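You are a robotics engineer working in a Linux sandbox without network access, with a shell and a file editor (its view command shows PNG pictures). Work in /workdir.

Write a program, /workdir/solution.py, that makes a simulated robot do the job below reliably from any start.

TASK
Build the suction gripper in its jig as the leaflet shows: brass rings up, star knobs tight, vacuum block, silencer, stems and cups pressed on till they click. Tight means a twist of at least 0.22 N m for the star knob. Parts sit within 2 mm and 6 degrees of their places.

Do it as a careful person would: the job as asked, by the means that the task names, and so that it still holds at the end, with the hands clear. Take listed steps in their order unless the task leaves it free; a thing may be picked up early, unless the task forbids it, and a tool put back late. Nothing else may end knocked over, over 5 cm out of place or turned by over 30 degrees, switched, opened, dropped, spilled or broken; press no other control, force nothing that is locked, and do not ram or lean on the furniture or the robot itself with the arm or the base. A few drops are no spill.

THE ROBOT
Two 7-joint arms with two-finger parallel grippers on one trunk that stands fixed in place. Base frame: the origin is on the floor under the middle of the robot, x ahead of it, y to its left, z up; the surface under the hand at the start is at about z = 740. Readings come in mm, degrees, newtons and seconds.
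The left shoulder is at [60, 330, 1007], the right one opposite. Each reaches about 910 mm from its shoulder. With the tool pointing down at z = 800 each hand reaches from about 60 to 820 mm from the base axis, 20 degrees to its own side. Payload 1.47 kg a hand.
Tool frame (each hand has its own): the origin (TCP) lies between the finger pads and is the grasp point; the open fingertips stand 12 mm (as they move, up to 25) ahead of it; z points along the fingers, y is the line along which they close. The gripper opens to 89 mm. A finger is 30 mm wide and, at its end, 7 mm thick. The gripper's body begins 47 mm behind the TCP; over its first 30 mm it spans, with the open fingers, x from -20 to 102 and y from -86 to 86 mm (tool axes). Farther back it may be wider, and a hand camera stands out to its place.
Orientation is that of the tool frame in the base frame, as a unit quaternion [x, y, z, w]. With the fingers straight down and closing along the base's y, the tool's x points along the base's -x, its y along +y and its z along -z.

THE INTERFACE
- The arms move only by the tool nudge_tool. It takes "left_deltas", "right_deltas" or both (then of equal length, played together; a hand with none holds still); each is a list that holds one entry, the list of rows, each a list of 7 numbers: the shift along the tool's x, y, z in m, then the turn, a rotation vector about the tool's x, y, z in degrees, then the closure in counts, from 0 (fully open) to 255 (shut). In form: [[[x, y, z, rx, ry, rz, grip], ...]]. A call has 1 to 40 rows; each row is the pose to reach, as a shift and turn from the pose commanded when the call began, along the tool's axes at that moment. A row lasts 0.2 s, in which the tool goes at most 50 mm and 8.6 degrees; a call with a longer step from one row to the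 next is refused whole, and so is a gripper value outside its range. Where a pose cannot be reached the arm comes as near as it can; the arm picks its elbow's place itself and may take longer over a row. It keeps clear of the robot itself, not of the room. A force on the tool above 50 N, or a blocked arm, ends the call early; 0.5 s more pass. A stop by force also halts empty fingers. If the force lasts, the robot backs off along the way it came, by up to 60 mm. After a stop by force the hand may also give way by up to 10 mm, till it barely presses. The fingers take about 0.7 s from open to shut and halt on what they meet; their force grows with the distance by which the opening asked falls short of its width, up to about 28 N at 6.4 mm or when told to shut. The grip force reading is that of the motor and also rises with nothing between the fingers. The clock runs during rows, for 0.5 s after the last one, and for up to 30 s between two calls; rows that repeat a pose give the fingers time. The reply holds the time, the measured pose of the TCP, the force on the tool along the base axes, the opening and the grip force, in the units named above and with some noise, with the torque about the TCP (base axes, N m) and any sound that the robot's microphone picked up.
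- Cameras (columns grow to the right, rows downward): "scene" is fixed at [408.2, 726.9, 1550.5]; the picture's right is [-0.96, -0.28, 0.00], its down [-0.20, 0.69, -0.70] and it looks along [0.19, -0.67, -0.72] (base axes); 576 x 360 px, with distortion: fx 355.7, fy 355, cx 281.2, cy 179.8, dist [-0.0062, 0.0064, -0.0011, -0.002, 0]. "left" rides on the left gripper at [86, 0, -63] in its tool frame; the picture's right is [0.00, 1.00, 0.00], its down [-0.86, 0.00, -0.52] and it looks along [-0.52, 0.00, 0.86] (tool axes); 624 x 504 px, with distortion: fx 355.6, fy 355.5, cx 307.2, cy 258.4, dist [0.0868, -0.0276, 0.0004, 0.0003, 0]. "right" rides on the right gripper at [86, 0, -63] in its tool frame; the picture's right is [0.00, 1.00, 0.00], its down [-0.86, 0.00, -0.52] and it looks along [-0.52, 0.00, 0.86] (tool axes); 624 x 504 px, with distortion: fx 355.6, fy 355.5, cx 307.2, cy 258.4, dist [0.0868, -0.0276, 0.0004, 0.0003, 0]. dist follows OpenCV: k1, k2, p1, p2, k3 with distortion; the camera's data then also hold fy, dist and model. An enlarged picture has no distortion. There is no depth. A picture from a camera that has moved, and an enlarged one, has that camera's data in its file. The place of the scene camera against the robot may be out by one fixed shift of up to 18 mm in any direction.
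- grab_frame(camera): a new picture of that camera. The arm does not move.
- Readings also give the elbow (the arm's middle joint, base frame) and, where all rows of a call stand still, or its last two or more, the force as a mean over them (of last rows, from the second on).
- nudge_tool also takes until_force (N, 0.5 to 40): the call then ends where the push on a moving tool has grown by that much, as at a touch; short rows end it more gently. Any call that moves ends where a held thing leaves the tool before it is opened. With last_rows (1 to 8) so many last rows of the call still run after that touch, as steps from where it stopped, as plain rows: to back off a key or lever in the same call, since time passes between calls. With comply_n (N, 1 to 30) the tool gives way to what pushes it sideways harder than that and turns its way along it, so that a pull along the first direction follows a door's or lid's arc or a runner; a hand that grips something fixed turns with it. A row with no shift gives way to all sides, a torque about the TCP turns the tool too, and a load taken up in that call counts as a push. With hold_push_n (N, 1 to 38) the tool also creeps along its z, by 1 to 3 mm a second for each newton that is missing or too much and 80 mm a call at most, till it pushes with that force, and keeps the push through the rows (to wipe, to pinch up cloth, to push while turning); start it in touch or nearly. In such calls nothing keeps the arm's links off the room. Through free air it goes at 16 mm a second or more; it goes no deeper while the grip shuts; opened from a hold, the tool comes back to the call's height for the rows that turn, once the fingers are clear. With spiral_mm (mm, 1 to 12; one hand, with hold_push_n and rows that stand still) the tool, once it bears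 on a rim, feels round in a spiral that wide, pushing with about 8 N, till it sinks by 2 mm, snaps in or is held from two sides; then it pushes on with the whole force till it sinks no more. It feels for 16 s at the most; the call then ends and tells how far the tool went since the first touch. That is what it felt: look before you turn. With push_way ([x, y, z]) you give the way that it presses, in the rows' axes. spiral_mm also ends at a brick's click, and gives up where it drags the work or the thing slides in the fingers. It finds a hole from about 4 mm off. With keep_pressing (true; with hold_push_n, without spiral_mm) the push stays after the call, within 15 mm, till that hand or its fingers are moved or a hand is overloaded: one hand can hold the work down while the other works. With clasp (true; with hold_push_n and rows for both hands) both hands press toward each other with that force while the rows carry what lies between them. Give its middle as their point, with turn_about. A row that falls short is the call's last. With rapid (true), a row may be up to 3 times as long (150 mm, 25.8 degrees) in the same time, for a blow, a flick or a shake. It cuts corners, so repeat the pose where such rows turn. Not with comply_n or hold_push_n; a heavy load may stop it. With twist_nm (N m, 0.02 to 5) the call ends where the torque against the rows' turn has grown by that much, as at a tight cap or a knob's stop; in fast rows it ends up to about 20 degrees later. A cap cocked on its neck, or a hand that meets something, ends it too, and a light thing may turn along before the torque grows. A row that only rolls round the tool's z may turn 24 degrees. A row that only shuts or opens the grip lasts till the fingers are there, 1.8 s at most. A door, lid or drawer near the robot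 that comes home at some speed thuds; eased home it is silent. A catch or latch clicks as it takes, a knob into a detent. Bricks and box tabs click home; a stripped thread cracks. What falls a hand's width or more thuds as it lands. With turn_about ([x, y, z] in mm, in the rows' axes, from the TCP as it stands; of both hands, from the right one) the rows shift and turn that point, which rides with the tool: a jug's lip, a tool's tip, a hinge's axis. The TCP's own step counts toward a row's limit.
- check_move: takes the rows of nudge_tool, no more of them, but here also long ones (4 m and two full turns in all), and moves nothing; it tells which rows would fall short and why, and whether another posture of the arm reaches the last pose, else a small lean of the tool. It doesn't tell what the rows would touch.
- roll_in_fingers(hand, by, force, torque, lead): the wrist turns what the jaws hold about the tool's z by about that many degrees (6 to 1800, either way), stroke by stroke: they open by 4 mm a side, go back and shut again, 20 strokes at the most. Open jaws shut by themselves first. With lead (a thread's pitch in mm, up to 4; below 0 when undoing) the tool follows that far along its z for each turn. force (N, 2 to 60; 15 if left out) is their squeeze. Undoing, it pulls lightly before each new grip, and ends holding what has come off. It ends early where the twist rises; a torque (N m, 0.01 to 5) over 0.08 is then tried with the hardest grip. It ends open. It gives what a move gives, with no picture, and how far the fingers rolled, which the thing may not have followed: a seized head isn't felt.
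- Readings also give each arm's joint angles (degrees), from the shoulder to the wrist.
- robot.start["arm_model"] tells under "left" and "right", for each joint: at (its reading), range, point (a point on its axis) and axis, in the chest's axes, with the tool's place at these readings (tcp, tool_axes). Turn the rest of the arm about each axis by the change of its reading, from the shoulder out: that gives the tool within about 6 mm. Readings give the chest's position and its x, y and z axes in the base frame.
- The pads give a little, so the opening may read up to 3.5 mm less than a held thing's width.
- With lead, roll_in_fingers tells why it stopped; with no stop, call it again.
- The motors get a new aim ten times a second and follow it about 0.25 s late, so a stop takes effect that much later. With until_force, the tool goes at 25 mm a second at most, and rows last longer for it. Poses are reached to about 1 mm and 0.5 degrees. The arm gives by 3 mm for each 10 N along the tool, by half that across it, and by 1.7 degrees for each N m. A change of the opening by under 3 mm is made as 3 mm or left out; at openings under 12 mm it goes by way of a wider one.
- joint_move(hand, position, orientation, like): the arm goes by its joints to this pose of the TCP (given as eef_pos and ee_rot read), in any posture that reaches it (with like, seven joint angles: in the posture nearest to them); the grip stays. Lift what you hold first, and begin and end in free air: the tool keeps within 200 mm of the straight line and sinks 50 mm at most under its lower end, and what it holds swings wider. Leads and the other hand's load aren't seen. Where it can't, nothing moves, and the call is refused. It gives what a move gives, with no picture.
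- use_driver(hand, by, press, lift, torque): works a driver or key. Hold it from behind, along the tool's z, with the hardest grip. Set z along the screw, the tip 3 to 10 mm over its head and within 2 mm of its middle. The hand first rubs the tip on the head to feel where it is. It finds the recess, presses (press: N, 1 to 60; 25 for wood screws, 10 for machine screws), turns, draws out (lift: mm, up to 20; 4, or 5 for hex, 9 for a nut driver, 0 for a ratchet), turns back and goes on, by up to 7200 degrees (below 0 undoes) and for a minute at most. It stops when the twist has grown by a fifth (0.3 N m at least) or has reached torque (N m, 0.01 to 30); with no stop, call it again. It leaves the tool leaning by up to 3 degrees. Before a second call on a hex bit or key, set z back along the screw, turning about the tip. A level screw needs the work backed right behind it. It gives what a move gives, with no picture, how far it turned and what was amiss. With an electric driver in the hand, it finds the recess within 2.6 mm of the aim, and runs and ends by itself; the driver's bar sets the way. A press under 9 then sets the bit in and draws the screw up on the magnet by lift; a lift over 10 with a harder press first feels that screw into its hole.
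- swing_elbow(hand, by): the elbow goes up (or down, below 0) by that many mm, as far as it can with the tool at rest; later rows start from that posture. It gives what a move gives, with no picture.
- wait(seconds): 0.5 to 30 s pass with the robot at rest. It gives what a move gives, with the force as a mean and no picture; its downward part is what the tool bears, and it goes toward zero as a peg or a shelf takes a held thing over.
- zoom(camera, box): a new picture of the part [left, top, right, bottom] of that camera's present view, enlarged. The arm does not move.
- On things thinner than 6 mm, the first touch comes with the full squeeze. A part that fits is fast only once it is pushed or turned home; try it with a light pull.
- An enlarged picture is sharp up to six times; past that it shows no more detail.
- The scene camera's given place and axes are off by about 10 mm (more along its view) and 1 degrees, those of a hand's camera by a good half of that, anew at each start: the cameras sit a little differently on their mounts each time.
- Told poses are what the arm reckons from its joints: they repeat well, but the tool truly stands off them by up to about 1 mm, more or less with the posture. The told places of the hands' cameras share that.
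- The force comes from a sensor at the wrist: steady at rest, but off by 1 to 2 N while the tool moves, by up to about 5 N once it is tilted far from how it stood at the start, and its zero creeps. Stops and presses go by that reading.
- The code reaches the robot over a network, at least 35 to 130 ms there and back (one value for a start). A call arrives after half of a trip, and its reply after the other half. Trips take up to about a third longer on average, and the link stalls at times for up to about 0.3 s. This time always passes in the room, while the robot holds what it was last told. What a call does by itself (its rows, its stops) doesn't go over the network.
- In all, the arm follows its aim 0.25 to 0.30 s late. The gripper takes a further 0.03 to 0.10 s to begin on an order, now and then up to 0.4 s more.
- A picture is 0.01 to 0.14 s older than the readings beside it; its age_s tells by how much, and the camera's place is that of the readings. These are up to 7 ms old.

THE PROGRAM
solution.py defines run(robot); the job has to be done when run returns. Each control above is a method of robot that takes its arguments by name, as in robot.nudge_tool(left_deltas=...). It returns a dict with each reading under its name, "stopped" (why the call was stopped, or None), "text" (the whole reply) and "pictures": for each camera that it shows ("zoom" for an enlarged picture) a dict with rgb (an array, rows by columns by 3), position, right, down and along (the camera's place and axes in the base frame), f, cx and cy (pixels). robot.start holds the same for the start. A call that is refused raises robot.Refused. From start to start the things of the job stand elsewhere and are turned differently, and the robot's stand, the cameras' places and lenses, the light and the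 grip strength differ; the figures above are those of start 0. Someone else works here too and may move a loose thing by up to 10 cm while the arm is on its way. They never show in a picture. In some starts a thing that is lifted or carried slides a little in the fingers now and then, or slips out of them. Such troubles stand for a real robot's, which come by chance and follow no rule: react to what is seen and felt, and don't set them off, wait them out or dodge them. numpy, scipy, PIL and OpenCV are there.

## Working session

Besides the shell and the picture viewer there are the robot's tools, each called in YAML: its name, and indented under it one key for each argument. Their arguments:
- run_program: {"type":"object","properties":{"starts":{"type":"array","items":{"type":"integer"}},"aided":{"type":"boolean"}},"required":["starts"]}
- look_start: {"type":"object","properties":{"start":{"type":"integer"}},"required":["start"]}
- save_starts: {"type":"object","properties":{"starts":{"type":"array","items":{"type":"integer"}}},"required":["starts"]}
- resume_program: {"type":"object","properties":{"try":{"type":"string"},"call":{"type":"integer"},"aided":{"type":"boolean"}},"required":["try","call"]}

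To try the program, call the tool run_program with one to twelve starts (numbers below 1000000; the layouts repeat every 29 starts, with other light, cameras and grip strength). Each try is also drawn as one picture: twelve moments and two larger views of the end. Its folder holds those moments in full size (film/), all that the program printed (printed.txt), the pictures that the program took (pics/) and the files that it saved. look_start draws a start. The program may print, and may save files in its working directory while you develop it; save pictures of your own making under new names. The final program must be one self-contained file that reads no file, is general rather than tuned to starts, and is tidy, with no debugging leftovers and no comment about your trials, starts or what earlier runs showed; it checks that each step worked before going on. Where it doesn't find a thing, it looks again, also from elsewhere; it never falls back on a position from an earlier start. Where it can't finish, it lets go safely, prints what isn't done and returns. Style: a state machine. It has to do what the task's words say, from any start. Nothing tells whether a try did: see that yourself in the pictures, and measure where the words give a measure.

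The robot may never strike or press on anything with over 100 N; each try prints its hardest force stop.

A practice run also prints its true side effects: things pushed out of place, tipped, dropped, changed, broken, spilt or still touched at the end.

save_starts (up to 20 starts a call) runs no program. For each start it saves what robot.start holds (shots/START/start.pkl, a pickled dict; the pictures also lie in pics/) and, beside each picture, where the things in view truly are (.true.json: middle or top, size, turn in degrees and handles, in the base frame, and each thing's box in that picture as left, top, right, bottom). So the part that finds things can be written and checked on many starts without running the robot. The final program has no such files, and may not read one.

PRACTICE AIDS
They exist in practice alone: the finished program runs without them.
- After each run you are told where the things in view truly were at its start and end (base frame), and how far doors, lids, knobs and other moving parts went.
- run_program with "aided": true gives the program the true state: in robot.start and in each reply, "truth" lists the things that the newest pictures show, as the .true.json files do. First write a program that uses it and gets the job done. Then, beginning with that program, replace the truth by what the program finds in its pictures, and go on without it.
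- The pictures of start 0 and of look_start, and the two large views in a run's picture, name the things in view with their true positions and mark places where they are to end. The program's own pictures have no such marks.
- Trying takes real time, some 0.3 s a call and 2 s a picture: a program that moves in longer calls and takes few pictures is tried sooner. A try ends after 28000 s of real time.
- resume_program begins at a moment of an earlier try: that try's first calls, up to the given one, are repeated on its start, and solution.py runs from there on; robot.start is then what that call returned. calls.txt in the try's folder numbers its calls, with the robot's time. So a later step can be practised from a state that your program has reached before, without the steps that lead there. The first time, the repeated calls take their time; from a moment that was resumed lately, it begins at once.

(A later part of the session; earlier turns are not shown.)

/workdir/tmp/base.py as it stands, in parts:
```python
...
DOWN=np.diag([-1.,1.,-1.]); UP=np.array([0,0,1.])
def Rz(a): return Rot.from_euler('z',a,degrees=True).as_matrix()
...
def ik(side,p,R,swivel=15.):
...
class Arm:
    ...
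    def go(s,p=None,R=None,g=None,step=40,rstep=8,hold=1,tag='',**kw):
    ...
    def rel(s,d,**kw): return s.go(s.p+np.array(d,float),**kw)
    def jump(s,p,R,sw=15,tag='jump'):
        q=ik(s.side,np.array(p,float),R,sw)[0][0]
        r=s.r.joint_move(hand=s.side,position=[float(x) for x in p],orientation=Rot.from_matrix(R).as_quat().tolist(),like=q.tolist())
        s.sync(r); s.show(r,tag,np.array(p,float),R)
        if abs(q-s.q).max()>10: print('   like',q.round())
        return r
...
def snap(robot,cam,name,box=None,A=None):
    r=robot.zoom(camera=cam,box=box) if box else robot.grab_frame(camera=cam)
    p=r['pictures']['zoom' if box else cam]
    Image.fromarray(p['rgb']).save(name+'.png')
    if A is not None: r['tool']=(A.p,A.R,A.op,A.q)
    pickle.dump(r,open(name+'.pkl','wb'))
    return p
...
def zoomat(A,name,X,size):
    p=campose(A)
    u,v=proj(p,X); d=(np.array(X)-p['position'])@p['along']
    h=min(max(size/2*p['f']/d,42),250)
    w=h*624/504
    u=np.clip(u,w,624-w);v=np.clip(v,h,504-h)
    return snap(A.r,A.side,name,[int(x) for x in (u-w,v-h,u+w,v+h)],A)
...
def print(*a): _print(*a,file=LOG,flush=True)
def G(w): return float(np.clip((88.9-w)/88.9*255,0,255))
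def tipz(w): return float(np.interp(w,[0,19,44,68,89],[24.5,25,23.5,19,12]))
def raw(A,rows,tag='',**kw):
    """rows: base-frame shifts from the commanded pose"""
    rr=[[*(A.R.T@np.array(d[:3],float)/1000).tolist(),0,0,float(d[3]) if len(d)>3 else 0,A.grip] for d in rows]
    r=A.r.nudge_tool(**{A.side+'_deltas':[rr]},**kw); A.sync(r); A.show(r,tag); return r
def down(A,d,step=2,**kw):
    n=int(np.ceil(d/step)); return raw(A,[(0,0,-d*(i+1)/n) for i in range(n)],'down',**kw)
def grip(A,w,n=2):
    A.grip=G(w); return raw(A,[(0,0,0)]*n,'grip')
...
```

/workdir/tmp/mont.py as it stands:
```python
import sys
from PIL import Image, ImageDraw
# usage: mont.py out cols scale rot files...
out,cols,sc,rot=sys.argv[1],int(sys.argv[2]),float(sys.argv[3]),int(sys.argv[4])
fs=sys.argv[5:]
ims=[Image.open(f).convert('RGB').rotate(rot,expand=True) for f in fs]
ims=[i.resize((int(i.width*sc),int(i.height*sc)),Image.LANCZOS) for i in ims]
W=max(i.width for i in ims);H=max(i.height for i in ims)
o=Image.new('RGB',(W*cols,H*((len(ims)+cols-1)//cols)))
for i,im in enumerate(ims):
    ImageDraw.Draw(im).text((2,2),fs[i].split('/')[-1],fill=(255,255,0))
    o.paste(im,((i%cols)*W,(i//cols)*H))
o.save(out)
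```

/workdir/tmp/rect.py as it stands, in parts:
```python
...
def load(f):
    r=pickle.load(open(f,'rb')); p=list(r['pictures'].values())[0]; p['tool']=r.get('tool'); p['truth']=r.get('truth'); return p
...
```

```bash
cd /workdir && python3 tmp/mont.py tmp/m.png 2 1 180 runs/010_start1/block_over.png runs/010_start1/stem_pre.png runs/010_start1/stem_held.png runs/010_start1/stem_over.png; cat runs/010_start1/calls.txt | tail -55 | cut -c1-150
```

```text
134 376.2 s joint_move
135 376.3 s zoom
136 380.1 s joint_move
137 381.2 s wait
138 382.5 s joint_move
139 384.0 s nudge_tool
140 385.9 s nudge_tool
141 387.6 s nudge_tool
142 389.6 s nudge_tool
143 391.7 s nudge_tool
144 393.2 s nudge_tool
145 393.3 s grab_frame
146 396.3 s nudge_tool
147 396.4 s grab_frame
148 398.1 s nudge_tool
149 398.2 s grab_frame
150 399.9 s nudge_tool
151 400.0 s grab_frame
152 401.7 s nudge_tool
153 401.8 s grab_frame
154 403.5 s nudge_tool
155 403.6 s grab_frame
156 405.7 s nudge_tool
157 407.2 s nudge_tool
158 407.3 s grab_frame
159 409.0 s joint_move
160 411.1 s nudge_tool
161 411.2 s grab_frame
162 413.7 s nudge_tool
163 415.4 s nudge_tool
164 415.5 s grab_frame
165 416.7 s nudge_tool
166 416.8 s grab_frame
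167 417.0 s grab_frame
168 419.9 s joint_move
169 421.6 s nudge_tool
170 421.7 s grab_frame
171 421.8 s grab_frame
172 422.1 s zoom
173 425.8 s nudge_tool
174 425.9 s grab_frame
175 427.0 s nudge_tool
176 428.1 s nudge_tool
177 429.2 s nudge_tool
178 430.2 s nudge_tool
179 431.3 s nudge_tool
180 432.4 s nudge_tool
181 433.5 s nudge_tool
182 434.6 s nudge_tool
183 434.7 s grab_frame
184 434.8 s zoom
185 437.4 s nudge_tool
186 438.7 s nudge_tool
187 438.8 s grab_frame
188 439.9 s wait
```

View /workdir/tmp/m.png

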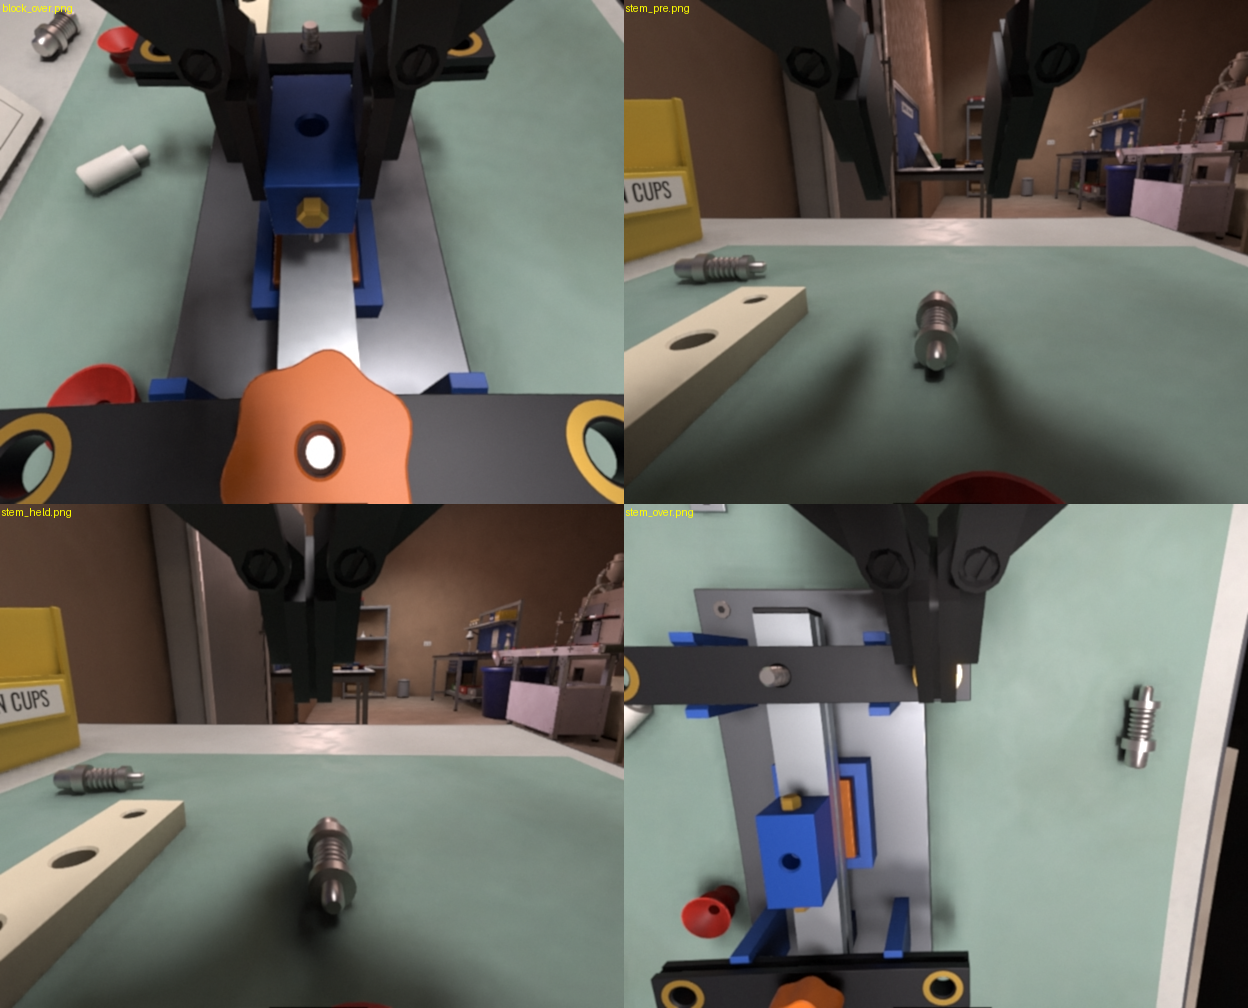

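```bash
cd /workdir && python3 - <<'E'
import pickle,numpy as np
np.set_printoptions(suppress=True,precision=2)
P=pickle.load(open('tmp/poses1.pkl','rb'))
for k,T in P.items(): print(k,T[:3,3],T[:3,2],np.degrees(np.arctan2(T[1,2],T[0,2])))
E
cat > tmp/e2.py <<'E'
def trn(robot,A,name,near):
    r=robot.grab_frame(camera=A.side)
    for t in r['truth'] if isinstance(r['truth'],list) else r['truth']['things']:
        if name in t['name'] and np.hypot(t['centre'][0]-near[0],t['centre'][1]-near[1])<70: print('   truth',t['name'],t['centre'],t['yaw'],t['tilt'],t['foot_top_z'])
def lying(O,hd,alpha,uT,w,clear=1.0):
    """uT: place of the tip's middle along the axis"""
    u=np.array([np.cos(np.radians(hd)),np.sin(np.radians(hd)),0]); a=np.radians(alpha)
    z=-UP*np.cos(a)-u*np.sin(a); x=u*np.cos(a)-UP*np.sin(a)
    Rt=np.array([x,np.cross(z,x),z]).T
    A=np.array([O[0],O[1],740+clear+15*abs(np.sin(a))])+u*uT
    p=A-tipz(w)*z
    Rs=np.array([UP*-1,np.cross(u,-UP),u]).T
    return p,Rt,Rs.T@(p-O),Rs.T@Rt
def press(robot,R,X,name,w=0,yaw=-90):
    R.go([X[0],X[1],X[2]+25+30],Rz(yaw)@DOWN,g=G(w),step=25,hold=3); R.go([X[0],X[1],X[2]+25+5],step=15)
    down(R,14,step=2,until_force=4); trn(robot,R,name,X)
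    for f in (8,14,20,26,32,38):
        r=raw(R,[(0,0,0)]*4,f'push{f}',hold_push_n=f)
        if 'snap' in r['text'] or 'click' in r['text']: break
    trn(robot,R,name,X)
    R.rel([0,0,60],step=20); trn(robot,R,name,X)
def run(robot):
    R=Arm(robot,'right')
    J=np.array([469.5,50,0.])
    X=[359.1,-155.1]
    R.jump([*X,900],Rz(-84.7)@DOWN); R.go([*X,860],g=G(42))
    R.go([*X,740+4+25],step=20); grip(R,0,4)
    R.go([*X,880],step=20)
    R.go(J+[0,0,880],Rz(-90)@DOWN)
    R.go(J+[0,0,790+29+14],step=20)
    down(R,20,until_force=8); grip(R,40); R.rel([0,0,70])
    press(robot,R,J+[0,0,815],'block',w=14)
    O=np.array([438.36,-302.21,749.5])
    p,Rt,gp,gR=lying(O,94.2,0,26,18,1.5)
    R.go(p+[0,0,140],Rt); R.go(p+[0,0,60],Rt,g=G(32))
    R.go(p,Rt,step=15); grip(R,0,4); trn(robot,R,'stem',O)
    R.rel([0,0,160],step=20); trn(robot,R,'stem',O)
    snap(robot,'right','stem_held',A=R)
    H=J+[-70,-85,802.]
    Rs=Rz(70)
    print('z',(Rs@gR)[:,2],ik('right',H+Rs@gp,Rs@gR)[:2])
    R.go(H+Rs@gp+[0,-50,120],Rs@gR)
    R.go(H+Rs@gp+[0,0,30],Rs@gR,step=25)
    R.go(H+Rs@gp+[0,0,6],Rs@gR,step=15); trn(robot,R,'stem',H)
    snap(robot,'right','stem_over',A=R); zoomat(R,'stem_overz',H+[0,0,20],60); snap(robot,'scene','scene_over')
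    down(R,20,step=1.5,until_force=6); trn(robot,R,'stem',H)
    zoomat(R,'stem_inz',H+[0,0,20],60)
    grip(R,32); trn(robot,R,'stem',H); R.rel([0,-30,70]); trn(robot,R,'stem',H)
    R.go(H+[0,0,150],Rz(-90)@DOWN)
    press(robot,R,H+[0,0,38.5],'stem')
    C=[421,-183]
    R.go([*C,900],g=G(44)); R.go([*C,740+10+24],step=20)
    for w in (30,27,24,20,0):
        grip(R,w,3)
    snap(robot,'right','cup_gripped',A=R)
    R.rel([0,0,140],step=20); trn(robot,R,'cup',C)
    R.go(H+[0,0,37.5+34+25]); R.go(H+[0,0,37.5+34+5],step=10); trn(robot,R,'cup',H)
    snap(robot,'right','cup_over',A=R); zoomat(R,'cup_overz',H+[0,0,45],60)
    down(R,20,step=1.5,until_force=5); trn(robot,R,'cup',H)
    grip(R,44); trn(robot,R,'cup',H); R.rel([0,0,50]); trn(robot,R,'cup',H)
    press(robot,R,H+[0,0,52],'cup',w=18)
    robot.wait(seconds=.5)
E
cat tmp/base.py tmp/e2.py > solution.py
```

```text
stem [ 438.36 -302.21  750.42] [-0.07  1.   -0.04] 94.22404661233145
stemb [ 602.62 -350.94  751.85] [-0.98 -0.19 -0.04] -168.84917734143275
sil [568.97 -24.56 748.7 ] [0.76 0.65 0.  ] 40.677224389023785
cup [ 420.22 -183.36  740.81] [ 0. -0.  1.] -64.18701066380545
block [ 359.09 -155.13  740.27] [ 0. -0.  1.] -43.12636288033561
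knob [537.56 487.77 741.62] [-0.  0.  1.] 155.83345196491754
arm [550.25 234.94 741.12] [ 0. -0.  1.] -55.6335168581454
beam [360.12 132.1  735.89] [-0.  0.  1.] 140.21961487764725
```

resume_program:
  try: "009_start1"
  call: 137
  aided: true

```text
start 1: the program ran to its end; ended at 498 s after 92 calls; force stops 0; side effects: none; picture: runs/011_start1/film.png
truly, at the start (base frame, mm): main beam middle [360.0, 133.0, 769.0], turned -140.0 degrees; cross arm middle [453.0, 296.0, 746.0], turned -94.0 degrees; cross arm middle [578.0, 354.0, 746.0], turned 8.0 degrees; cup stem middle [579.0, -356.0, 749.0], turned -91.0 degrees; suction cup middle [551.0, 118.0, 751.0], turned 114.0 degrees; cup stem middle [278.0, 2.0, 749.0], turned -171.0 degrees; suction cup middle [600.0, -113.0, 751.0], turned 63.0 degrees; star knob middle [537.0, 489.0, 751.0], turned 61.0 degrees; cup stem middle [660.0, -146.0, 749.0], turned -177.0 degrees; suction cup middle [421.0, -183.0, 751.0], turned 35.0 degrees; cup stem middle [437.0, -277.0, 749.0], turned 173.0 degrees; suction cup middle [285.0, -223.0, 751.0], turned 90.0 degrees; star knob middle [315.0, 274.0, 751.0], turned 104.0 degrees; vacuum block middle [360.0, -155.0, 752.0], turned -85.0 degrees; silencer middle [584.0, -12.0, 748.0], turned -139.0 degrees; gripper leaflet middle [748.0, 146.0, 873.0], turned -92.0 degrees
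truly, at the end (base frame, mm): main beam middle [470.0, 50.0, 783.0], turned -90.0 degrees; cross arm middle [471.0, 135.0, 796.0], turned -90.0 degrees; cross arm middle [470.0, -35.0, 796.0], turned 90.0 degrees; cup stem middle [579.0, -356.0, 749.0], turned -91.0 degrees; suction cup middle [551.0, 118.0, 751.0], turned 114.0 degrees; cup stem middle [278.0, 2.0, 749.0], turned -171.0 degrees; suction cup middle [600.0, -113.0, 751.0], turned 63.0 degrees; star knob middle [537.0, 489.0, 751.0], turned 61.0 degrees; cup stem middle [660.0, -146.0, 749.0], turned -177.0 degrees; suction cup middle [393.0, -35.0, 813.0], turned 35.0 degrees; cup stem middle [455.0, -189.0, 749.0], turned 148.0 degrees; suction cup middle [285.0, -223.0, 751.0], turned 90.0 degrees; vacuum block middle [470.0, 50.0, 802.0], turned -90.0 degrees; silencer middle [584.0, -12.0, 748.0], turned -139.0 degrees; gripper leaflet middle [748.0, 146.0, 873.0], turned -92.0 degrees
```

```bash
cd /workdir && tmp/lg
```

```text
/workdir/runs/011_start1
382.5 r jump [ 358.6 -155.6  899.9] F [-0.4  0.5  0. ] T [-0.08 -0.05 -0.01] op 88.9 0.1
383.5 r  [ 359.1 -155.1  860.5] F [-0.6  0.8  0.3] T [-0.11 -0.1   0.  ] op 41.8 0.0
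385.4 r  [ 359.1 -154.7  768.7] F [-0.7  0.6  0.3] T [-0.09 -0.11  0.  ] op 41.8 0.0
387.3 r grip [ 359.  -154.7  768.7]  F [-0.7  0.5  0.6] T [-0.07 -0.1   0.01] op 25.9 28.4
389.4 r  [ 359.7 -155.2  880.3] F [-0.7  0.6 -0.9] T [-0.09 -0.1   0.  ] op 25.9 28.9
391.6 r  [470.   50.6 878.9] F [-0.6  0.5 -0.6] T [-0.07 -0.09  0.  ] op 25.9 28.1
393.1 r  [469.2  49.2 833. ] F [-0.4  0.8 -0.5] T [-0.11 -0.06  0.  ] op 25.9 28.0
395.8 r down [470.   50.1 819.9]  F [-1.3  0.6  0.9] T [-0.05 -0.1   0.01] op 25.9 27.9 stopped in row 10 (right hand): FORCE
397.1 r grip [469.3  49.4 819.9]  F [-0.7  0.9  0.2] T [-0.14 -0.1   0.  ] op 39.6 0.0
398.4 r  [469.2  49.3 889.8] F [-0.4  0.8  0.1] T [-0.11 -0.07  0.  ] op 39.6 0.0
399.9 r  [469.8  49.7 870. ] F [-0.6  1.   0. ] T [-0.15 -0.1   0.  ] op 13.7 0.0
401.1 r  [469.4  50.1 844.9] F [-0.4  0.8 -0.3] T [-0.12 -0.06  0.  ] op 13.7 0.0
402.7 r down [469.9  51.  840.5]  F [-0.6  0.5  0.3] T [-0.08 -0.09  0.  ] op 13.7 0.1 stopped in row 5 (right hand): FORCE
   truth vacuum block [470.0, 50.0, 803.0] -90.0 0 [791.0, 815.0]
404.3 r push8 [470.1  51.3 840.3]  F [-2.5 -0.4  8.1] T [-0.11  0.    0.02] op 14.0 0.7
405.8 r push14 [470.4  51.3 840.3]  F [-4.6 -3.1 13.7] T [-0.24  0.07  0.  ] op 14.0 1.1
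407.2 r push20 [470.6  51.4 840.1]  F [-6.6 -4.9 20.6] T [-0.35  0.21  0.  ] op 14.4 2.0
409.3 r push26 [473.5  51.3 839. ]  F [-3.9 -4.  23.8] T [-0.41  0.09  0.03] op 14.8 1.5 heard: snap
   truth vacuum block [470.0, 50.0, 802.0] -90.0 0 [790.0, 814.0]
410.9 r  [469.9  50.7 884.6] F [-0.6  0.4 -0.1] T [-0.07 -0.09 -0.01] op 14.0 0.0
   truth vacuum block [470.0, 50.0, 802.0] -90.0 0 [790.0, 814.0]
413.7 r  [ 436.7 -276.8  906.6] F [-0.8  0.9 -0.1] T [-0.13 -0.11 -0.01] op 14.0 0.1
415.2 r  [ 436.5 -275.8  826.6] F [-0.6  0.9 -0.1] T [-0.13 -0.1   0.  ] op 32.0 0.1
417.1 r  [ 436.5 -276.1  766.7] F [-0.4  0.6  0.2] T [-0.09 -0.06  0.  ] op 32.0 0.0
418.8 r grip [ 436.5 -276.2  766.6]  F [-0.6  0.5  0.2] T [-0.09 -0.09  0.  ] op 17.6 27.6
   truth cup stem [437.0, -277.0, 749.0] 172.0 92 [737.0, 760.0]
421.1 r  [ 436.3 -276.5  922.6] F [-0.5  0.6  0.1] T [-0.09 -0.09 -0.01] op 0.0 20.7 stopped in row 8 (right hand): the held thing left the tool; the commanded pose is now the measured one
z [0.34 0.94 0.  ] (array([[-20.69,  30.49,  28.3 , 152.58, 114.84,  77.32, 174.21]]), array([280.1]))
424.9 r  [ 393.4 -100.6  948.1] F [-0.9  1.1 -0.5] T [ 0.08 -0.05 -0.19] op 0.0 21.2
426.8 r  [394.1 -50.8 857.9] F [-0.5  0.9 -0.4] T [ 0.06 -0.04 -0.14] op 0.0 21.3
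428.1 r  [393.4 -51.5 833.7] F [-0.6  1.1 -0.3] T [ 0.05 -0.03 -0.15] op 0.0 21.6
432.6 r down [393.1 -51.2 815.9]  F [-1.2  1.7  1.7] T [-0.1   0.   -0.21] op 0.0 21.3
434.6 r grip [392.  -50.7 816.6]  F [-3.4 -0.4  5.7] T [ 0.21 -0.22 -0.23] op 31.7 0.0
436.0 r  [393.2 -81.1 883.8] F [-0.7  1.  -0.6] T [ 0.09 -0.06 -0.16] op 32.0 0.1
439.4 r  [399.2 -34.9 953. ] F [-0.4  0.9 -0.3] T [-0.13 -0.08 -0.01] op 32.0 0.0
441.3 r  [401.  -35.8 894.9] F [-0.3  0.6  0. ] T [-0.09 -0.06  0.  ] op 0.0 22.2
442.6 r  [399.2 -35.2 870.9] F [-0.6  0.9  0. ] T [-0.14 -0.1   0.  ] op 0.0 22.5
444.7 r down [399.1 -35.1 856.5]  F [-0.6  0.7  0.3] T [-0.1  -0.1  -0.01] op 0.0 23.3
446.3 r push8 [399.2 -34.7 843.1]  F [-0.8  0.7  0.1] T [-0.1  -0.13  0.  ] op 0.0 23.0
447.8 r push14 [398.6 -34.2 823.4]  F [-4.7  0.   8.1] T [-0.21 -0.1  -0.05] op 0.0 22.4
449.2 r push20 [398.2 -33.9 822.5]  F [-11.1  -5.5  21.2] T [-0.33  0.   -0.1 ] op 0.0 22.5
450.7 r push26 [398.1 -33.8 822.2]  F [-13.1  -7.4  26.7] T [-0.38  0.02 -0.12] op 0.0 22.4
452.2 r push32 [398.  -33.8 822. ]  F [-14.9  -8.9  31.7] T [-0.42  0.05 -0.13] op 0.0 22.3
453.7 r push38 [398.  -33.7 821.6]  F [-18.   -9.7  38.3] T [-0.47  0.09 -0.15] op 0.0 22.9
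455.3 r  [399.2 -35.1 866. ] F [-0.6  0.7 -0.1] T [-0.11 -0.1  -0.01] op 0.0 22.2
457.1 r  [ 421.4 -183.2  900.7] F [-0.6  1.  -0.3] T [-0.14 -0.09 -0.01] op 43.9 0.0
459.4 r  [ 423.2 -180.7  776.8] F [0.1 2.7 6.8] T [-0.17 -0.28  0.03] op 44.6 1.7
460.9 r grip [ 420.7 -182.9  773.7]  F [-0.8  0.6  0. ] T [-0.09 -0.13  0.  ] op 29.9 0.1
462.2 r grip [ 420.8 -182.8  773.8]  F [-0.9  0.8  0.3] T [-0.09 -0.14  0.  ] op 27.7 1.3
464.2 r grip [ 420.7 -182.7  773.2]  F [-0.6  0.5  0.4] T [-0.08 -0.1   0.  ] op 26.6 0.1
466.3 r grip [ 420.5 -182.9  774.2]  F [-0.6  0.9  0.2] T [-0.14 -0.09 -0.01] op 23.0 9.9
467.6 r grip [ 420.5 -182.9  774.2]  F [-0.6  0.9  0.2] T [-0.14 -0.09  0.  ] op 20.5 25.0
470.2 r  [ 420.8 -183.   913.8] F [-0.6  0.8 -0.3] T [-0.12 -0.1   0.  ] op 20.5 25.0
   truth suction cup [421.0, -183.0, 891.0] 34.0 0 [880.0, 902.0]
   truth cup stem [455.0, -189.0, 749.0] 148.0 92 [737.0, 760.0]
472.0 r  [399.7 -34.3 898.5] F [-1.1  0.9  0. ] T [-0.13 -0.17 -0.01] op 20.5 25.5
473.5 r  [399.9 -35.4 878.1] F [-0.9  0.9 -0.1] T [-0.13 -0.14  0.  ] op 20.5 24.9
   truth suction cup [400.0, -35.0, 856.0] 34.0 0 [845.0, 867.0]
477.8 r down [399.7 -35.4 858.7]  F [-0.7  0.9 -0.1] T [-0.15 -0.11 -0.01] op 20.5 24.8
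   truth suction cup [400.0, -35.0, 836.0] 34.0 0 [825.0, 847.0]
479.2 r grip [399.7 -35.3 858.7]  F [-0.8  0.9  0. ] T [-0.14 -0.12 -0.01] op 44.3 0.1
   truth suction cup [400.0, -35.0, 813.0] 34.0 0 [802.0, 824.0]
480.6 r  [400.2 -35.6 908.7] F [-0.7  1.1 -0.1] T [-0.16 -0.11  0.  ] op 44.3 0.1
   truth suction cup [400.0, -35.0, 813.0] 34.0 0 [802.0, 824.0]
482.2 r  [399.  -34.8 908.7] F [-0.9  0.9  0. ] T [-0.14 -0.14 -0.01] op 17.6 0.0
483.5 r  [399.5 -35.3 884.2] F [-0.8  0.9  0. ] T [-0.13 -0.12  0.  ] op 17.6 0.0
485.6 r down [400.  -34.7 869.8]  F [-0.8  1.  -0.2] T [-0.15 -0.13  0.  ] op 17.6 0.1
   truth suction cup [400.0, -35.0, 813.0] 34.0 0 [802.0, 824.0]
487.2 r push8 [399.1 -34.9 856.7]  F [-0.8  1.   0. ] T [-0.14 -0.13  0.  ] op 17.6 0.1
488.7 r push14 [400.2 -33.7 842.3]  F [-2.3  0.5  7.5] T [-0.19 -0.11 -0.01] op 17.6 1.5
490.2 r push20 [400.1 -33.5 839. ]  F [-5.9 -3.1 18.3] T [-0.21  0.06  0.03] op 18.7 3.1
491.6 r push26 [400.2 -33.1 837.7]  F [-8.5 -5.7 25.7] T [-0.29  0.13  0.05] op 19.4 6.0
493.1 r push32 [400.7 -32.9 836.9]  F [-10.   -7.4  31. ] T [-0.33  0.2   0.04] op 20.5 8.3
495.2 r push38 [400.8 -32.4 835.4]  F [-11.1  -7.4  36.7] T [-0.31  0.31  0.11] op 20.9 9.8
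   truth suction cup [396.0, -33.0, 803.0] 35.0 2 [791.0, 815.0]
496.4 r  [399.3 -34.7 876.9] F [-1.   1.  -0.4] T [-0.14 -0.14 -0.01] op 18.0 0.4 stopped in row 4 (right hand): the held thing left the tool; the commanded pose is now the measured one
   truth suction cup [393.0, -35.0, 813.0] 35.0 0 [802.0, 824.0]
```

View /workdir/runs/011_start1/film.png

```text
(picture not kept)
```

```bash
cd /workdir && python3 tmp/mont.py tmp/m.png 2 1 180 runs/011_start1/stem_over.png runs/011_start1/cup_gripped.png runs/011_start1/cup_over.png runs/011_start1/cup_overz.png
```

```text
(no output)
```

View /workdir/tmp/m.png

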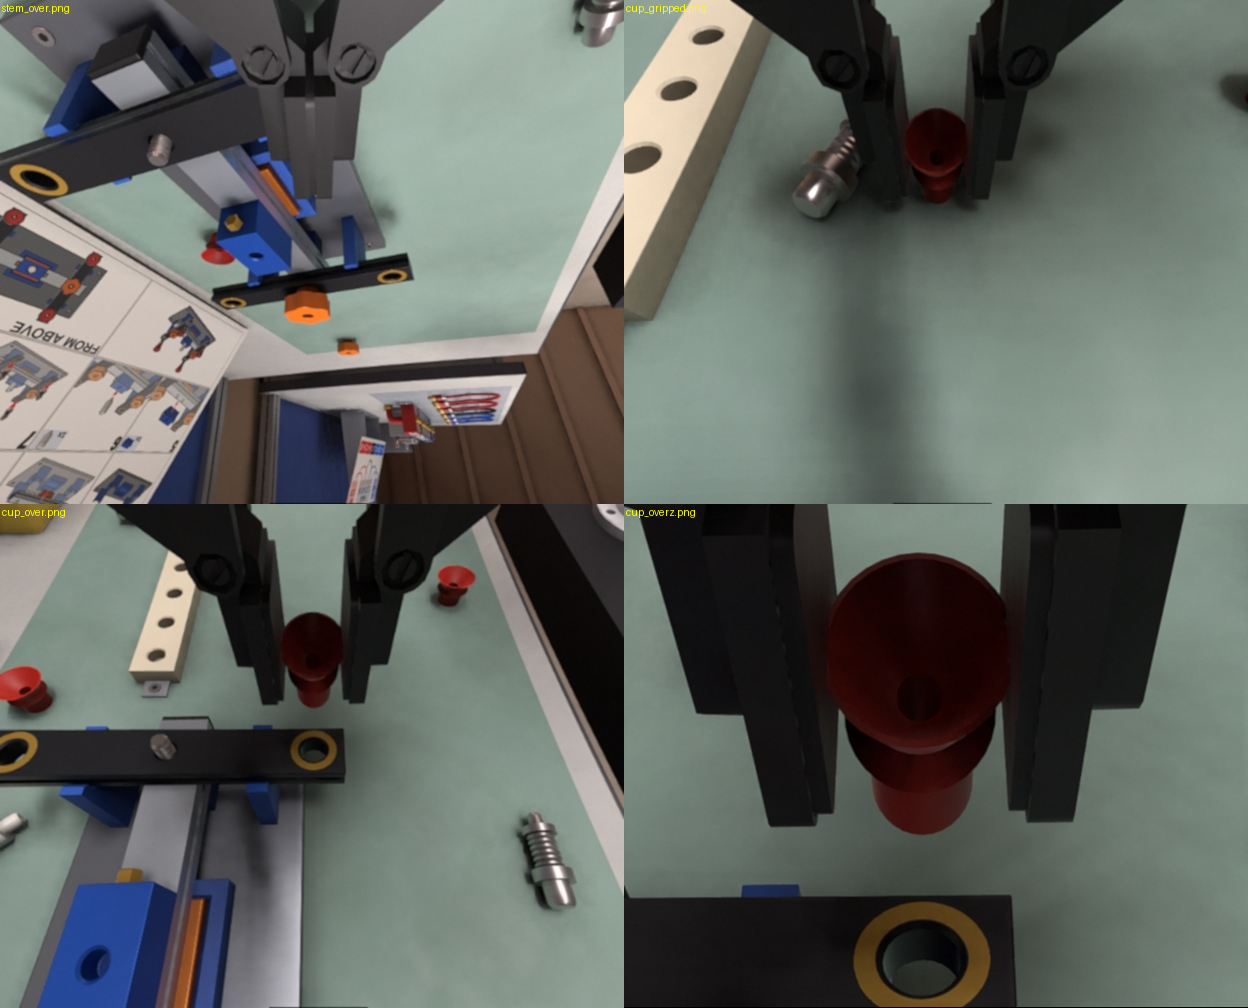

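```bash
cd /workdir && python3 - <<'E'
s=open('tmp/e2.py').read()
s=s[:s.index('def run(robot)')]
open('tmp/e_lib.py','w').write(s)
E
cat > tmp/e3.py <<'E'
def run(robot):
    R=Arm(robot,'right')
    J=np.array([469.5,50,0.])
    for O,hd in ((np.array([602.6,-350.9,749.5]),-168.85),(np.array([438.36,-302.21,749.5]),94.2)):
        p,Rt,gp,gR=lying(O,hd,0,26,18,1.5)
        R.go(p+[0,0,170],Rt); R.go(p+[0,0,60],Rt,g=G(32))
        R.go(p,Rt,step=15); grip(R,0,4); trn(robot,R,'stem',O)
        for k in range(3):
            r=R.go(p+[0,0,30],Rt,step=10); trn(robot,R,'stem',O)
            if r['stopped']: break
            if k==0: zoomat(R,f'stem_heldz{hd:.0f}',R.p+[0,0,-18],70)
            r=R.go(p+[0,0,130],Rt,step=20); trn(robot,R,'stem',O)
            if r['stopped']: break
            r=R.go(p,Rt,step=20); trn(robot,R,'stem',O)
            if r['stopped']: break
            grip(R,32); trn(robot,R,'stem',O); grip(R,0,4)
        R.go(p+[0,0,170],Rt,g=G(32))
    robot.wait(seconds=.5)
E
cat tmp/base.py tmp/e_lib.py tmp/e3.py > solution.py
```

```text
(no output)
```

resume_program:
  try: "009_start1"
  call: 137
  aided: true

```text
start 1: the program ran to its end; ended at 461 s after 69 calls; force stops 0; side effects: none; picture: runs/012_start1/film.png
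truly, at the start (base frame, mm): main beam middle [360.0, 133.0, 769.0], turned -140.0 degrees; cross arm middle [453.0, 296.0, 746.0], turned -94.0 degrees; cross arm middle [578.0, 354.0, 746.0], turned 8.0 degrees; cup stem middle [579.0, -356.0, 749.0], turned -91.0 degrees; suction cup middle [551.0, 118.0, 751.0], turned 114.0 degrees; cup stem middle [278.0, 2.0, 749.0], turned -171.0 degrees; suction cup middle [600.0, -113.0, 751.0], turned 63.0 degrees; star knob middle [537.0, 489.0, 751.0], turned 61.0 degrees; cup stem middle [660.0, -146.0, 749.0], turned -177.0 degrees; suction cup middle [421.0, -183.0, 751.0], turned 35.0 degrees; cup stem middle [437.0, -277.0, 749.0], turned 173.0 degrees; suction cup middle [285.0, -223.0, 751.0], turned 90.0 degrees; star knob middle [315.0, 274.0, 751.0], turned 104.0 degrees; vacuum block middle [360.0, -155.0, 752.0], turned -85.0 degrees; silencer middle [584.0, -12.0, 748.0], turned -139.0 degrees; gripper leaflet middle [748.0, 146.0, 873.0], turned -92.0 degrees
truly, at the end (base frame, mm): cross arm middle [470.0, 135.0, 796.0], turned -90.0 degrees; cup stem middle [579.0, -355.0, 749.0], turned -91.0 degrees; suction cup middle [551.0, 118.0, 751.0], turned 114.0 degrees; cup stem middle [278.0, 2.0, 749.0], turned -171.0 degrees; star knob middle [537.0, 489.0, 751.0], turned 61.0 degrees; cup stem middle [660.0, -146.0, 749.0], turned -177.0 degrees; suction cup middle [421.0, -183.0, 751.0], turned 35.0 degrees; cup stem middle [436.0, -277.0, 749.0], turned 173.0 degrees; suction cup middle [285.0, -223.0, 751.0], turned 90.0 degrees; vacuum block middle [360.0, -155.0, 752.0], turned -85.0 degrees; silencer middle [584.0, -12.0, 748.0], turned -139.0 degrees; worn cups bin middle [790.0, -400.0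, 802.0], turned -90.0 degrees
```

```bash
cd /workdir && tmp/lg
```

```text
/workdir/runs/012_start1
385.5 r  [ 577.3 -355.9  936.5] F [-0.6  0.6  0.1] T [-0.1  -0.09  0.  ] op 88.9 0.1
387.0 r  [ 577.  -355.4  826.6] F [-0.4  0.7  0. ] T [-0.11 -0.06  0.  ] op 32.0 0.0
388.9 r  [ 577.2 -356.   766.6] F [-0.5  0.5  0.4] T [-0.08 -0.09 -0.01] op 32.0 0.0
390.5 r grip [ 577.2 -356.1  766.7]  F [-0.6  0.7  0.2] T [-0.12 -0.09  0.  ] op 17.6 28.2
   truth cup stem [579.0, -356.0, 749.0] -91.0 92 [737.0, 760.0]
392.2 r  [ 576.7 -355.6  796.5] F [-0.2  0.5 -0.2] T [-0.08 -0.04 -0.01] op 17.6 28.2
   truth cup stem [579.0, -355.0, 779.0] -93.0 93 [767.0, 790.0]
394.5 r  [ 578.  -356.2  896.4] F [-0.6  0.7 -0.2] T [-0.1  -0.09  0.  ] op 17.6 27.9
   truth cup stem [580.0, -356.0, 879.0] -92.0 93 [867.0, 890.0]
396.9 r  [ 576.6 -355.5  766.4] F [-0.6  1.1  0.2] T [-0.15 -0.09  0.  ] op 17.6 27.9
   truth cup stem [578.0, -355.0, 749.0] -91.0 93 [737.0, 760.0]
398.3 r grip [ 576.5 -355.7  766.4]  F [-0.6  1.1  0.2] T [-0.17 -0.1   0.  ] op 32.4 0.1
   truth cup stem [578.0, -355.0, 749.0] -91.0 92 [737.0, 760.0]
400.3 r grip [ 576.5 -355.7  766.4]  F [-0.7  1.   0.2] T [-0.15 -0.1   0.  ] op 17.6 28.0
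402.0 r  [ 577.3 -356.   796.8] F [-0.7  0.6 -0.5] T [-0.09 -0.1   0.  ] op 17.6 27.6
   truth cup stem [579.0, -356.0, 779.0] -91.0 92 [767.0, 791.0]
404.0 r  [ 576.8 -356.   896.4] F [-0.6  0.6 -0.7] T [-0.09 -0.09 -0.01] op 17.6 27.9
   truth cup stem [579.0, -356.0, 879.0] -91.0 92 [867.0, 890.0]
406.4 r  [ 576.6 -356.1  766.7] F [-0.5  0.6 -0.3] T [-0.09 -0.08  0.  ] op 17.6 28.4
   truth cup stem [578.0, -356.0, 749.0] -90.0 92 [737.0, 760.0]
407.8 r grip [ 576.6 -356.1  766.8]  F [-0.5  0.7  0. ] T [-0.11 -0.08  0.  ] op 32.4 0.1
   truth cup stem [578.0, -356.0, 749.0] -91.0 92 [737.0, 760.0]
409.8 r grip [ 576.6 -356.1  766.7]  F [-0.6  0.5 -0.1] T [-0.07 -0.09  0.  ] op 17.6 27.9
411.3 r  [ 577.1 -355.8  796.1] F [-0.3  0.7 -0.5] T [-0.11 -0.06  0.  ] op 17.6 27.7
   truth cup stem [579.0, -356.0, 778.0] -90.0 92 [766.0, 790.0]
413.5 r  [ 577.7 -356.3  896.9] F [-0.4  0.6 -0.5] T [-0.08 -0.07 -0.01] op 17.6 27.5
   truth cup stem [580.0, -356.0, 879.0] -90.0 92 [867.0, 891.0]
415.9 r  [ 577.7 -355.2  766.2] F [-0.5  0.9  0.3] T [-0.12 -0.12 -0.01] op 17.6 28.0
   truth cup stem [579.0, -355.0, 749.0] -90.0 92 [737.0, 760.0]
417.3 r grip [ 577.5 -355.2  766.2]  F [-0.8  0.7  0. ] T [-0.11 -0.13 -0.01] op 32.4 0.1
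   truth cup stem [579.0, -355.0, 749.0] -91.0 92 [737.0, 760.0]
419.3 r grip [ 577.5 -355.2  766.2]  F [-0.7  0.6 -0.1] T [-0.1  -0.1  -0.01] op 17.6 27.6
421.2 r  [ 577.1 -356.4  936.5] F [-0.5  0.6  0. ] T [-0.09 -0.08 -0.01] op 32.4 0.1
424.7 r  [ 436.2 -276.5  937. ] F [-0.3  0.7 -0.6] T [-0.11 -0.05  0.  ] op 32.4 0.1
426.2 r  [ 435.7 -276.2  826.7] F [-0.6  1.  -0.2] T [-0.15 -0.09  0.  ] op 32.4 0.0
428.1 r  [ 437.3 -276.3  766.4] F [-0.5  0.7  0. ] T [-0.11 -0.08  0.  ] op 32.4 0.0
429.7 r grip [ 437.2 -276.3  766.5]  F [-0.4  0.7 -0.1] T [-0.11 -0.06  0.  ] op 17.6 27.8
   truth cup stem [437.0, -277.0, 749.0] 173.0 92 [737.0, 760.0]
431.4 r  [ 435.6 -275.8  796.4] F [-0.6  0.9 -0.4] T [-0.12 -0.1  -0.01] op 17.6 27.8
   truth cup stem [436.0, -277.0, 779.0] 172.0 93 [767.0, 790.0]
433.9 r  [ 436.6 -276.5  896.4] F [-0.7  0.6 -0.6] T [-0.09 -0.11 -0.01] op 17.6 27.8
   truth cup stem [437.0, -278.0, 879.0] 173.0 92 [867.0, 890.0]
436.3 r  [ 436.8 -276.1  766.6] F [-0.6  0.6 -0.1] T [-0.09 -0.09  0.  ] op 17.6 28.6
   truth cup stem [437.0, -277.0, 749.0] 173.0 92 [737.0, 760.0]
437.7 r grip [ 436.8 -276.2  766.7]  F [-0.6  0.6  0.1] T [-0.1  -0.11  0.  ] op 32.4 0.1
   truth cup stem [437.0, -277.0, 749.0] 173.0 92 [737.0, 760.0]
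439.5 r grip [ 436.8 -276.2  766.7]  F [-0.7  0.7  0.2] T [-0.1 -0.1  0. ] op 17.6 27.4
441.0 r  [ 436.1 -276.3  795.9] F [-0.7  0.9 -0.5] T [-0.13 -0.11 -0.01] op 17.6 27.6
   truth cup stem [436.0, -277.0, 778.0] 172.0 93 [766.0, 789.0]
443.2 r  [ 436.4 -276.8  897.3] F [-1.   0.7 -0.5] T [-0.11 -0.16 -0.01] op 17.6 28.2
   truth cup stem [436.0, -278.0, 879.0] 175.0 92 [868.0, 890.0]
445.6 r  [ 437.4 -276.7  766.6] F [-0.2  0.7  1.1] T [-0.1  -0.13  0.  ] op 17.6 27.7
   truth cup stem [438.0, -278.0, 749.0] 174.0 92 [737.0, 760.0]
447.0 r grip [ 437.4 -276.7  766.6]  F [-0.7  0.6  0.1] T [-0.1  -0.12  0.  ] op 32.4 0.0
   truth cup stem [437.0, -278.0, 749.0] 173.0 92 [737.0, 760.0]
449.0 r grip [ 437.4 -276.7  766.6]  F [-0.7  0.3  0. ] T [-0.06 -0.13  0.  ] op 17.6 27.9
450.5 r  [ 436.3 -276.1  796.1] F [-0.8  0.9 -0.4] T [-0.14 -0.13 -0.01] op 17.6 28.0
   truth cup stem [436.0, -277.0, 778.0] 172.0 93 [766.0, 790.0]
452.7 r  [ 436.6 -276.   896.5] F [-0.8  0.7 -0.6] T [-0.1  -0.13 -0.01] op 17.6 27.8
   truth cup stem [437.0, -277.0, 879.0] 173.0 92 [867.0, 890.0]
455.1 r  [ 436.2 -276.   766.5] F [-0.3  0.7 -0.1] T [-0.1  -0.06  0.  ] op 17.6 27.4
   truth cup stem [436.0, -277.0, 749.0] 174.0 92 [737.0, 760.0]
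456.6 r grip [ 436.1 -276.1  766.5]  F [-0.4  0.7  0.1] T [-0.1  -0.07 -0.01] op 32.4 0.0
   truth cup stem [436.0, -277.0, 749.0] 172.0 92 [737.0, 760.0]
458.4 r grip [ 436.1 -276.1  766.5]  F [-0.4  0.7  0. ] T [-0.1  -0.07 -0.01] op 17.6 27.7
460.2 r  [ 436.1 -275.9  936.8] F [-0.8  0.6  0. ] T [-0.09 -0.13  0.  ] op 32.4 0.0
```

```bash
cd /workdir && cat > tmp/e4.py <<'E'
def press2(robot,R,X,name,w=0,yaw=-90,**kw):
    R.go([X[0],X[1],X[2]+25+30],Rz(yaw)@DOWN,g=G(w),step=25,hold=3); R.go([X[0],X[1],X[2]+25+5],step=15)
    down(R,14,step=2,until_force=4); trn(robot,R,name,X)
    for f in (8,14,20,26,32,38):
        r=raw(R,[(0,0,0)]*4,f'push{f}',hold_push_n=f,**kw)
        if 'snap' in r['text'] or 'click' in r['text']: break
    trn(robot,R,name,X)
    R.rel([0,0,60],step=20); trn(robot,R,name,X)
def run(robot):
    R=Arm(robot,'right')
    J=np.array([469.5,50,0.])
    for k,(O,hd,H,h) in enumerate(((np.array([602.6,-350.9,749.5]),-168.85,J+[70.5,-85,802.],70),(np.array([438.36,-302.21,749.5]),94.2,J+[-69.5,-85,802.],90))):
        p,Rt,gp,gR=lying(O,hd,0,26,18,1.5)
        R.go(p+[0,0,170],Rt); R.go(p+[0,0,60],Rt,g=G(32))
        R.go(p,Rt,step=15); grip(R,0,4); trn(robot,R,'stem',O)
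        r=R.go(p+[0,0,200],Rt,step=25)
        if r['stopped']: continue
        Rs=Rz(h)
        R.jump(H+Rs@gp+[0,-50,140],Rs@gR,sw=30)
        R.go(H+Rs@gp+[0,0,30],Rs@gR,step=25)
        R.go(H+Rs@gp+[0,0,6],Rs@gR,step=15); trn(robot,R,'stem',H)
        snap(robot,'right',f'stem_over{k}',A=R); zoomat(R,f'stem_overz{k}',H+[0,0,20],70)
        down(R,20,step=1.5,until_force=6); trn(robot,R,'stem',H)
        zoomat(R,f'stem_inz{k}',H+[0,0,20],70)
        grip(R,32); trn(robot,R,'stem',H); R.rel([0,-30,70]); trn(robot,R,'stem',H)
        R.rel([0,0,80])
        R.jump(H+[0,0,170],Rz(-90)@DOWN)
        zoomat(R,f'stem_stand{k}',H+[0,0,20],70)
        press2(robot,R,H+[0,0,38.5],'stem',**(dict(comply_n=2) if k else {}))
        R.go(H+[0,0,170],Rz(-90)@DOWN)
        zoomat(R,f'stem_home{k}',H+[0,0,20],70)
    C=[421,-183]
    R.go([*C,900],g=G(44)); R.go([*C,740+10+24],step=20)
    grip(R,20,3)
    R.rel([0,0,140],step=20); trn(robot,R,'cup',C)
    R.go(H+[0,0,37.5+34+25]); R.go(H+[0,0,37.5+34+5],step=10); trn(robot,R,'cup',H)
    snap(robot,'right','cup_over',A=R); zoomat(R,'cup_overz',H+[0,0,45],60)
    down(R,20,step=1.5,until_force=4); trn(robot,R,'cup',H)
    zoomat(R,'cup_onz',H+[0,0,45],60)
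    grip(R,44); trn(robot,R,'cup',H); R.rel([0,0,50]); trn(robot,R,'cup',H)
    press2(robot,R,H+[0,0,52],'cup',w=18)
    robot.wait(seconds=.5)
E
cat tmp/base.py tmp/e_lib.py tmp/e4.py > solution.py
```

```text
(no output)
```

resume_program:
  try: "009_start1"
  call: 137
  aided: true

```text
start 1: the program crashed; ended at 438 s after 41 calls; force stops 0; side effects: tg stem3 is still touched; picture: runs/013_start1/film.png
truly, at the start (base frame, mm): main beam middle [360.0, 133.0, 769.0], turned -140.0 degrees; cross arm middle [453.0, 296.0, 746.0], turned -94.0 degrees; cross arm middle [578.0, 354.0, 746.0], turned 8.0 degrees; cup stem middle [579.0, -356.0, 749.0], turned -91.0 degrees; suction cup middle [551.0, 118.0, 751.0], turned 114.0 degrees; cup stem middle [278.0, 2.0, 749.0], turned -171.0 degrees; suction cup middle [600.0, -113.0, 751.0], turned 63.0 degrees; star knob middle [537.0, 489.0, 751.0], turned 61.0 degrees; cup stem middle [660.0, -146.0, 749.0], turned -177.0 degrees; suction cup middle [421.0, -183.0, 751.0], turned 35.0 degrees; cup stem middle [437.0, -277.0, 749.0], turned 173.0 degrees; suction cup middle [285.0, -223.0, 751.0], turned 90.0 degrees; star knob middle [315.0, 274.0, 751.0], turned 104.0 degrees; vacuum block middle [360.0, -155.0, 752.0], turned -85.0 degrees; silencer middle [584.0, -12.0, 748.0], turned -139.0 degrees; gripper leaflet middle [748.0, 146.0, 873.0], turned -92.0 degrees
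truly, at the end (base frame, mm): cross arm middle [471.0, 135.0, 796.0], turned -91.0 degrees; cross arm middle [469.0, -34.0, 796.0], turned 90.0 degrees; cup stem middle [539.0, -34.0, 814.0], turned -121.0 degrees; suction cup middle [551.0, 118.0, 751.0], turned 114.0 degrees; cup stem middle [278.0, 2.0, 749.0], turned -171.0 degrees; suction cup middle [600.0, -113.0, 751.0], turned 63.0 degrees; star knob middle [537.0, 489.0, 751.0], turned 61.0 degrees; cup stem middle [660.0, -146.0, 749.0], turned -177.0 degrees; suction cup middle [421.0, -183.0, 751.0], turned 35.0 degrees; cup stem middle [437.0, -278.0, 949.0], turned 172.0 degrees; suction cup middle [285.0, -223.0, 751.0], turned 90.0 degrees; vacuum block middle [360.0, -155.0, 752.0], turned -85.0 degrees; silencer middle [584.0, -12.0, 748.0], turned -139.0 degrees; worn cups bin middle [790.0, -400.0, 802.0], turned -90.0 degrees
Traceback (most recent call last):
  File "solution.py", line 167, in run
    R.jump(H+Rs@gp+[0,-50,140],Rs@gR,sw=30)
    ~~~~~~^^^^^^^^^^^^^^^^^^^^^^^^^^^^^^^^^
  File "solution.py", line 76, in jump
    r=s.r.joint_move(hand=s.side,position=[float(x) for x in p],orientation=Rot.from_matrix(R).as_quat().tolist(),like=q.tolist())
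Refused: it found no way there; nothing moved
```

```bash
cd /workdir && tmp/lg
```

```text
/workdir/runs/013_start1
385.5 r  [ 577.3 -355.9  936.5] F [-0.6  0.6  0.1] T [-0.1  -0.09  0.  ] op 88.9 0.1
387.0 r  [ 577.  -355.4  826.6] F [-0.4  0.7  0. ] T [-0.11 -0.06  0.  ] op 32.0 0.0
388.9 r  [ 577.2 -356.   766.6] F [-0.5  0.5  0.4] T [-0.08 -0.09 -0.01] op 32.0 0.0
390.5 r grip [ 577.2 -356.1  766.7]  F [-0.6  0.7  0.2] T [-0.12 -0.09  0.  ] op 17.6 28.2
   truth cup stem [579.0, -356.0, 749.0] -91.0 92 [737.0, 760.0]
393.2 r  [ 577.1 -355.6  966.5] F [-0.5  0.6 -0.2] T [-0.09 -0.07  0.  ] op 17.6 28.2
398.1 r jump [ 533.4 -101.   968.3] F [-0.7  1.6 -0.7] T [ 0.06 -0.04 -0.18] op 17.6 28.0
400.0 r  [534.9 -50.8 857.7] F [-0.8  1.1 -0.5] T [ 0.02 -0.03 -0.19] op 17.6 27.9
401.3 r  [533.9 -50.8 833.6] F [-0.5  0.8 -0.7] T [ 0.05 -0.04 -0.12] op 17.6 28.3
   truth cup stem [540.0, -34.0, 832.0] -121.0 3 [807.0, 857.0]
405.5 r down [534.8 -50.8 816.6]  F [-0.2  1.   4.3] T [ 0.16 -0.01 -0.19] op 17.6 27.9
   truth cup stem [541.0, -34.0, 815.0] -121.0 2 [790.0, 839.0]
408.1 r grip [534.9 -50.8 817.6]  F [-0.7  1.  -0.3] T [ 0.04 -0.03 -0.17] op 32.4 0.1
   truth cup stem [541.0, -35.0, 816.0] -121.0 1 [791.0, 840.0]
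409.5 r  [533.8 -80.5 884.2] F [-0.6  1.3 -0.3] T [ 0.05 -0.03 -0.17] op 32.4 0.1
   truth cup stem [541.0, -35.0, 816.0] -121.0 1 [791.0, 840.0]
410.9 r  [533.8 -80.8 964. ] F [-0.5  0.9 -0.4] T [ 0.05 -0.04 -0.13] op 32.4 0.0
414.1 r jump [540.7 -34.9 971.7] F [-0.6  0.8 -0.1] T [-0.11 -0.09  0.  ] op 32.4 0.0
416.5 r  [539.6 -35.2 895.4] F [-0.8  0.7  0.3] T [-0.11 -0.12  0.  ] op 0.0 20.0
417.8 r  [540.2 -34.8 870.5] F [-0.6  0.7  0. ] T [-0.1  -0.09 -0.01] op 0.0 20.4
419.8 r down [541.  -34.6 863.8]  F [-0.7  0.6  1.9] T [-0.14 -0.11 -0.01] op 0.0 22.3 stopped in row 7 (right hand): FORCE
   truth cup stem [541.0, -34.0, 815.0] -121.0 3 [790.0, 840.0]
421.4 r push8 [542.4 -34.3 861.6]  F [0.5 0.8 6.7] T [-0.16 -0.13 -0.01] op 0.0 21.6
422.9 r push14 [543.9 -33.5 860.4]  F [ 1.3  0.  12. ] T [-0.11 -0.13 -0.01] op 0.0 21.9
424.4 r push20 [546.2 -34.6 858.8]  F [ 1.9 -2.7 18.6] T [-0.14 -0.17  0.  ] op 0.0 22.2 heard: snap
   truth cup stem [544.0, -34.0, 810.0] -121.0 10 [784.0, 837.0]
426.0 r  [541.4 -34.7 905.9] F [-0.8  0.9 -0.3] T [-0.13 -0.13  0.  ] op 0.0 20.2
   truth cup stem [539.0, -34.0, 814.0] -121.0 1 [790.0, 839.0]
427.4 r  [540.2 -35.1 971.8] F [-0.5  0.9  0.1] T [-0.13 -0.09 -0.01] op 0.0 20.8
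430.1 r  [ 436.  -276.2  936. ] F [-0.4  0.9 -0.3] T [-0.14 -0.06  0.  ] op 0.0 20.7
431.6 r  [ 437.4 -275.5  826.5] F [-0.6  0.6  0. ] T [-0.09 -0.1   0.  ] op 32.0 0.0
433.5 r  [ 436.3 -276.5  766.9] F [-0.7  1.1  0. ] T [-0.17 -0.11  0.  ] op 32.0 0.1
435.2 r grip [ 436.2 -276.5  766.9]  F [-0.8  1.2  0.1] T [-0.18 -0.11 -0.01] op 17.6 28.2
   truth cup stem [437.0, -277.0, 749.0] 172.0 92 [737.0, 760.0]
437.8 r  [ 436.5 -277.3  967.2] F [-0.6  0.7 -0.5] T [-0.1  -0.1  -0.01] op 17.6 28.1
```

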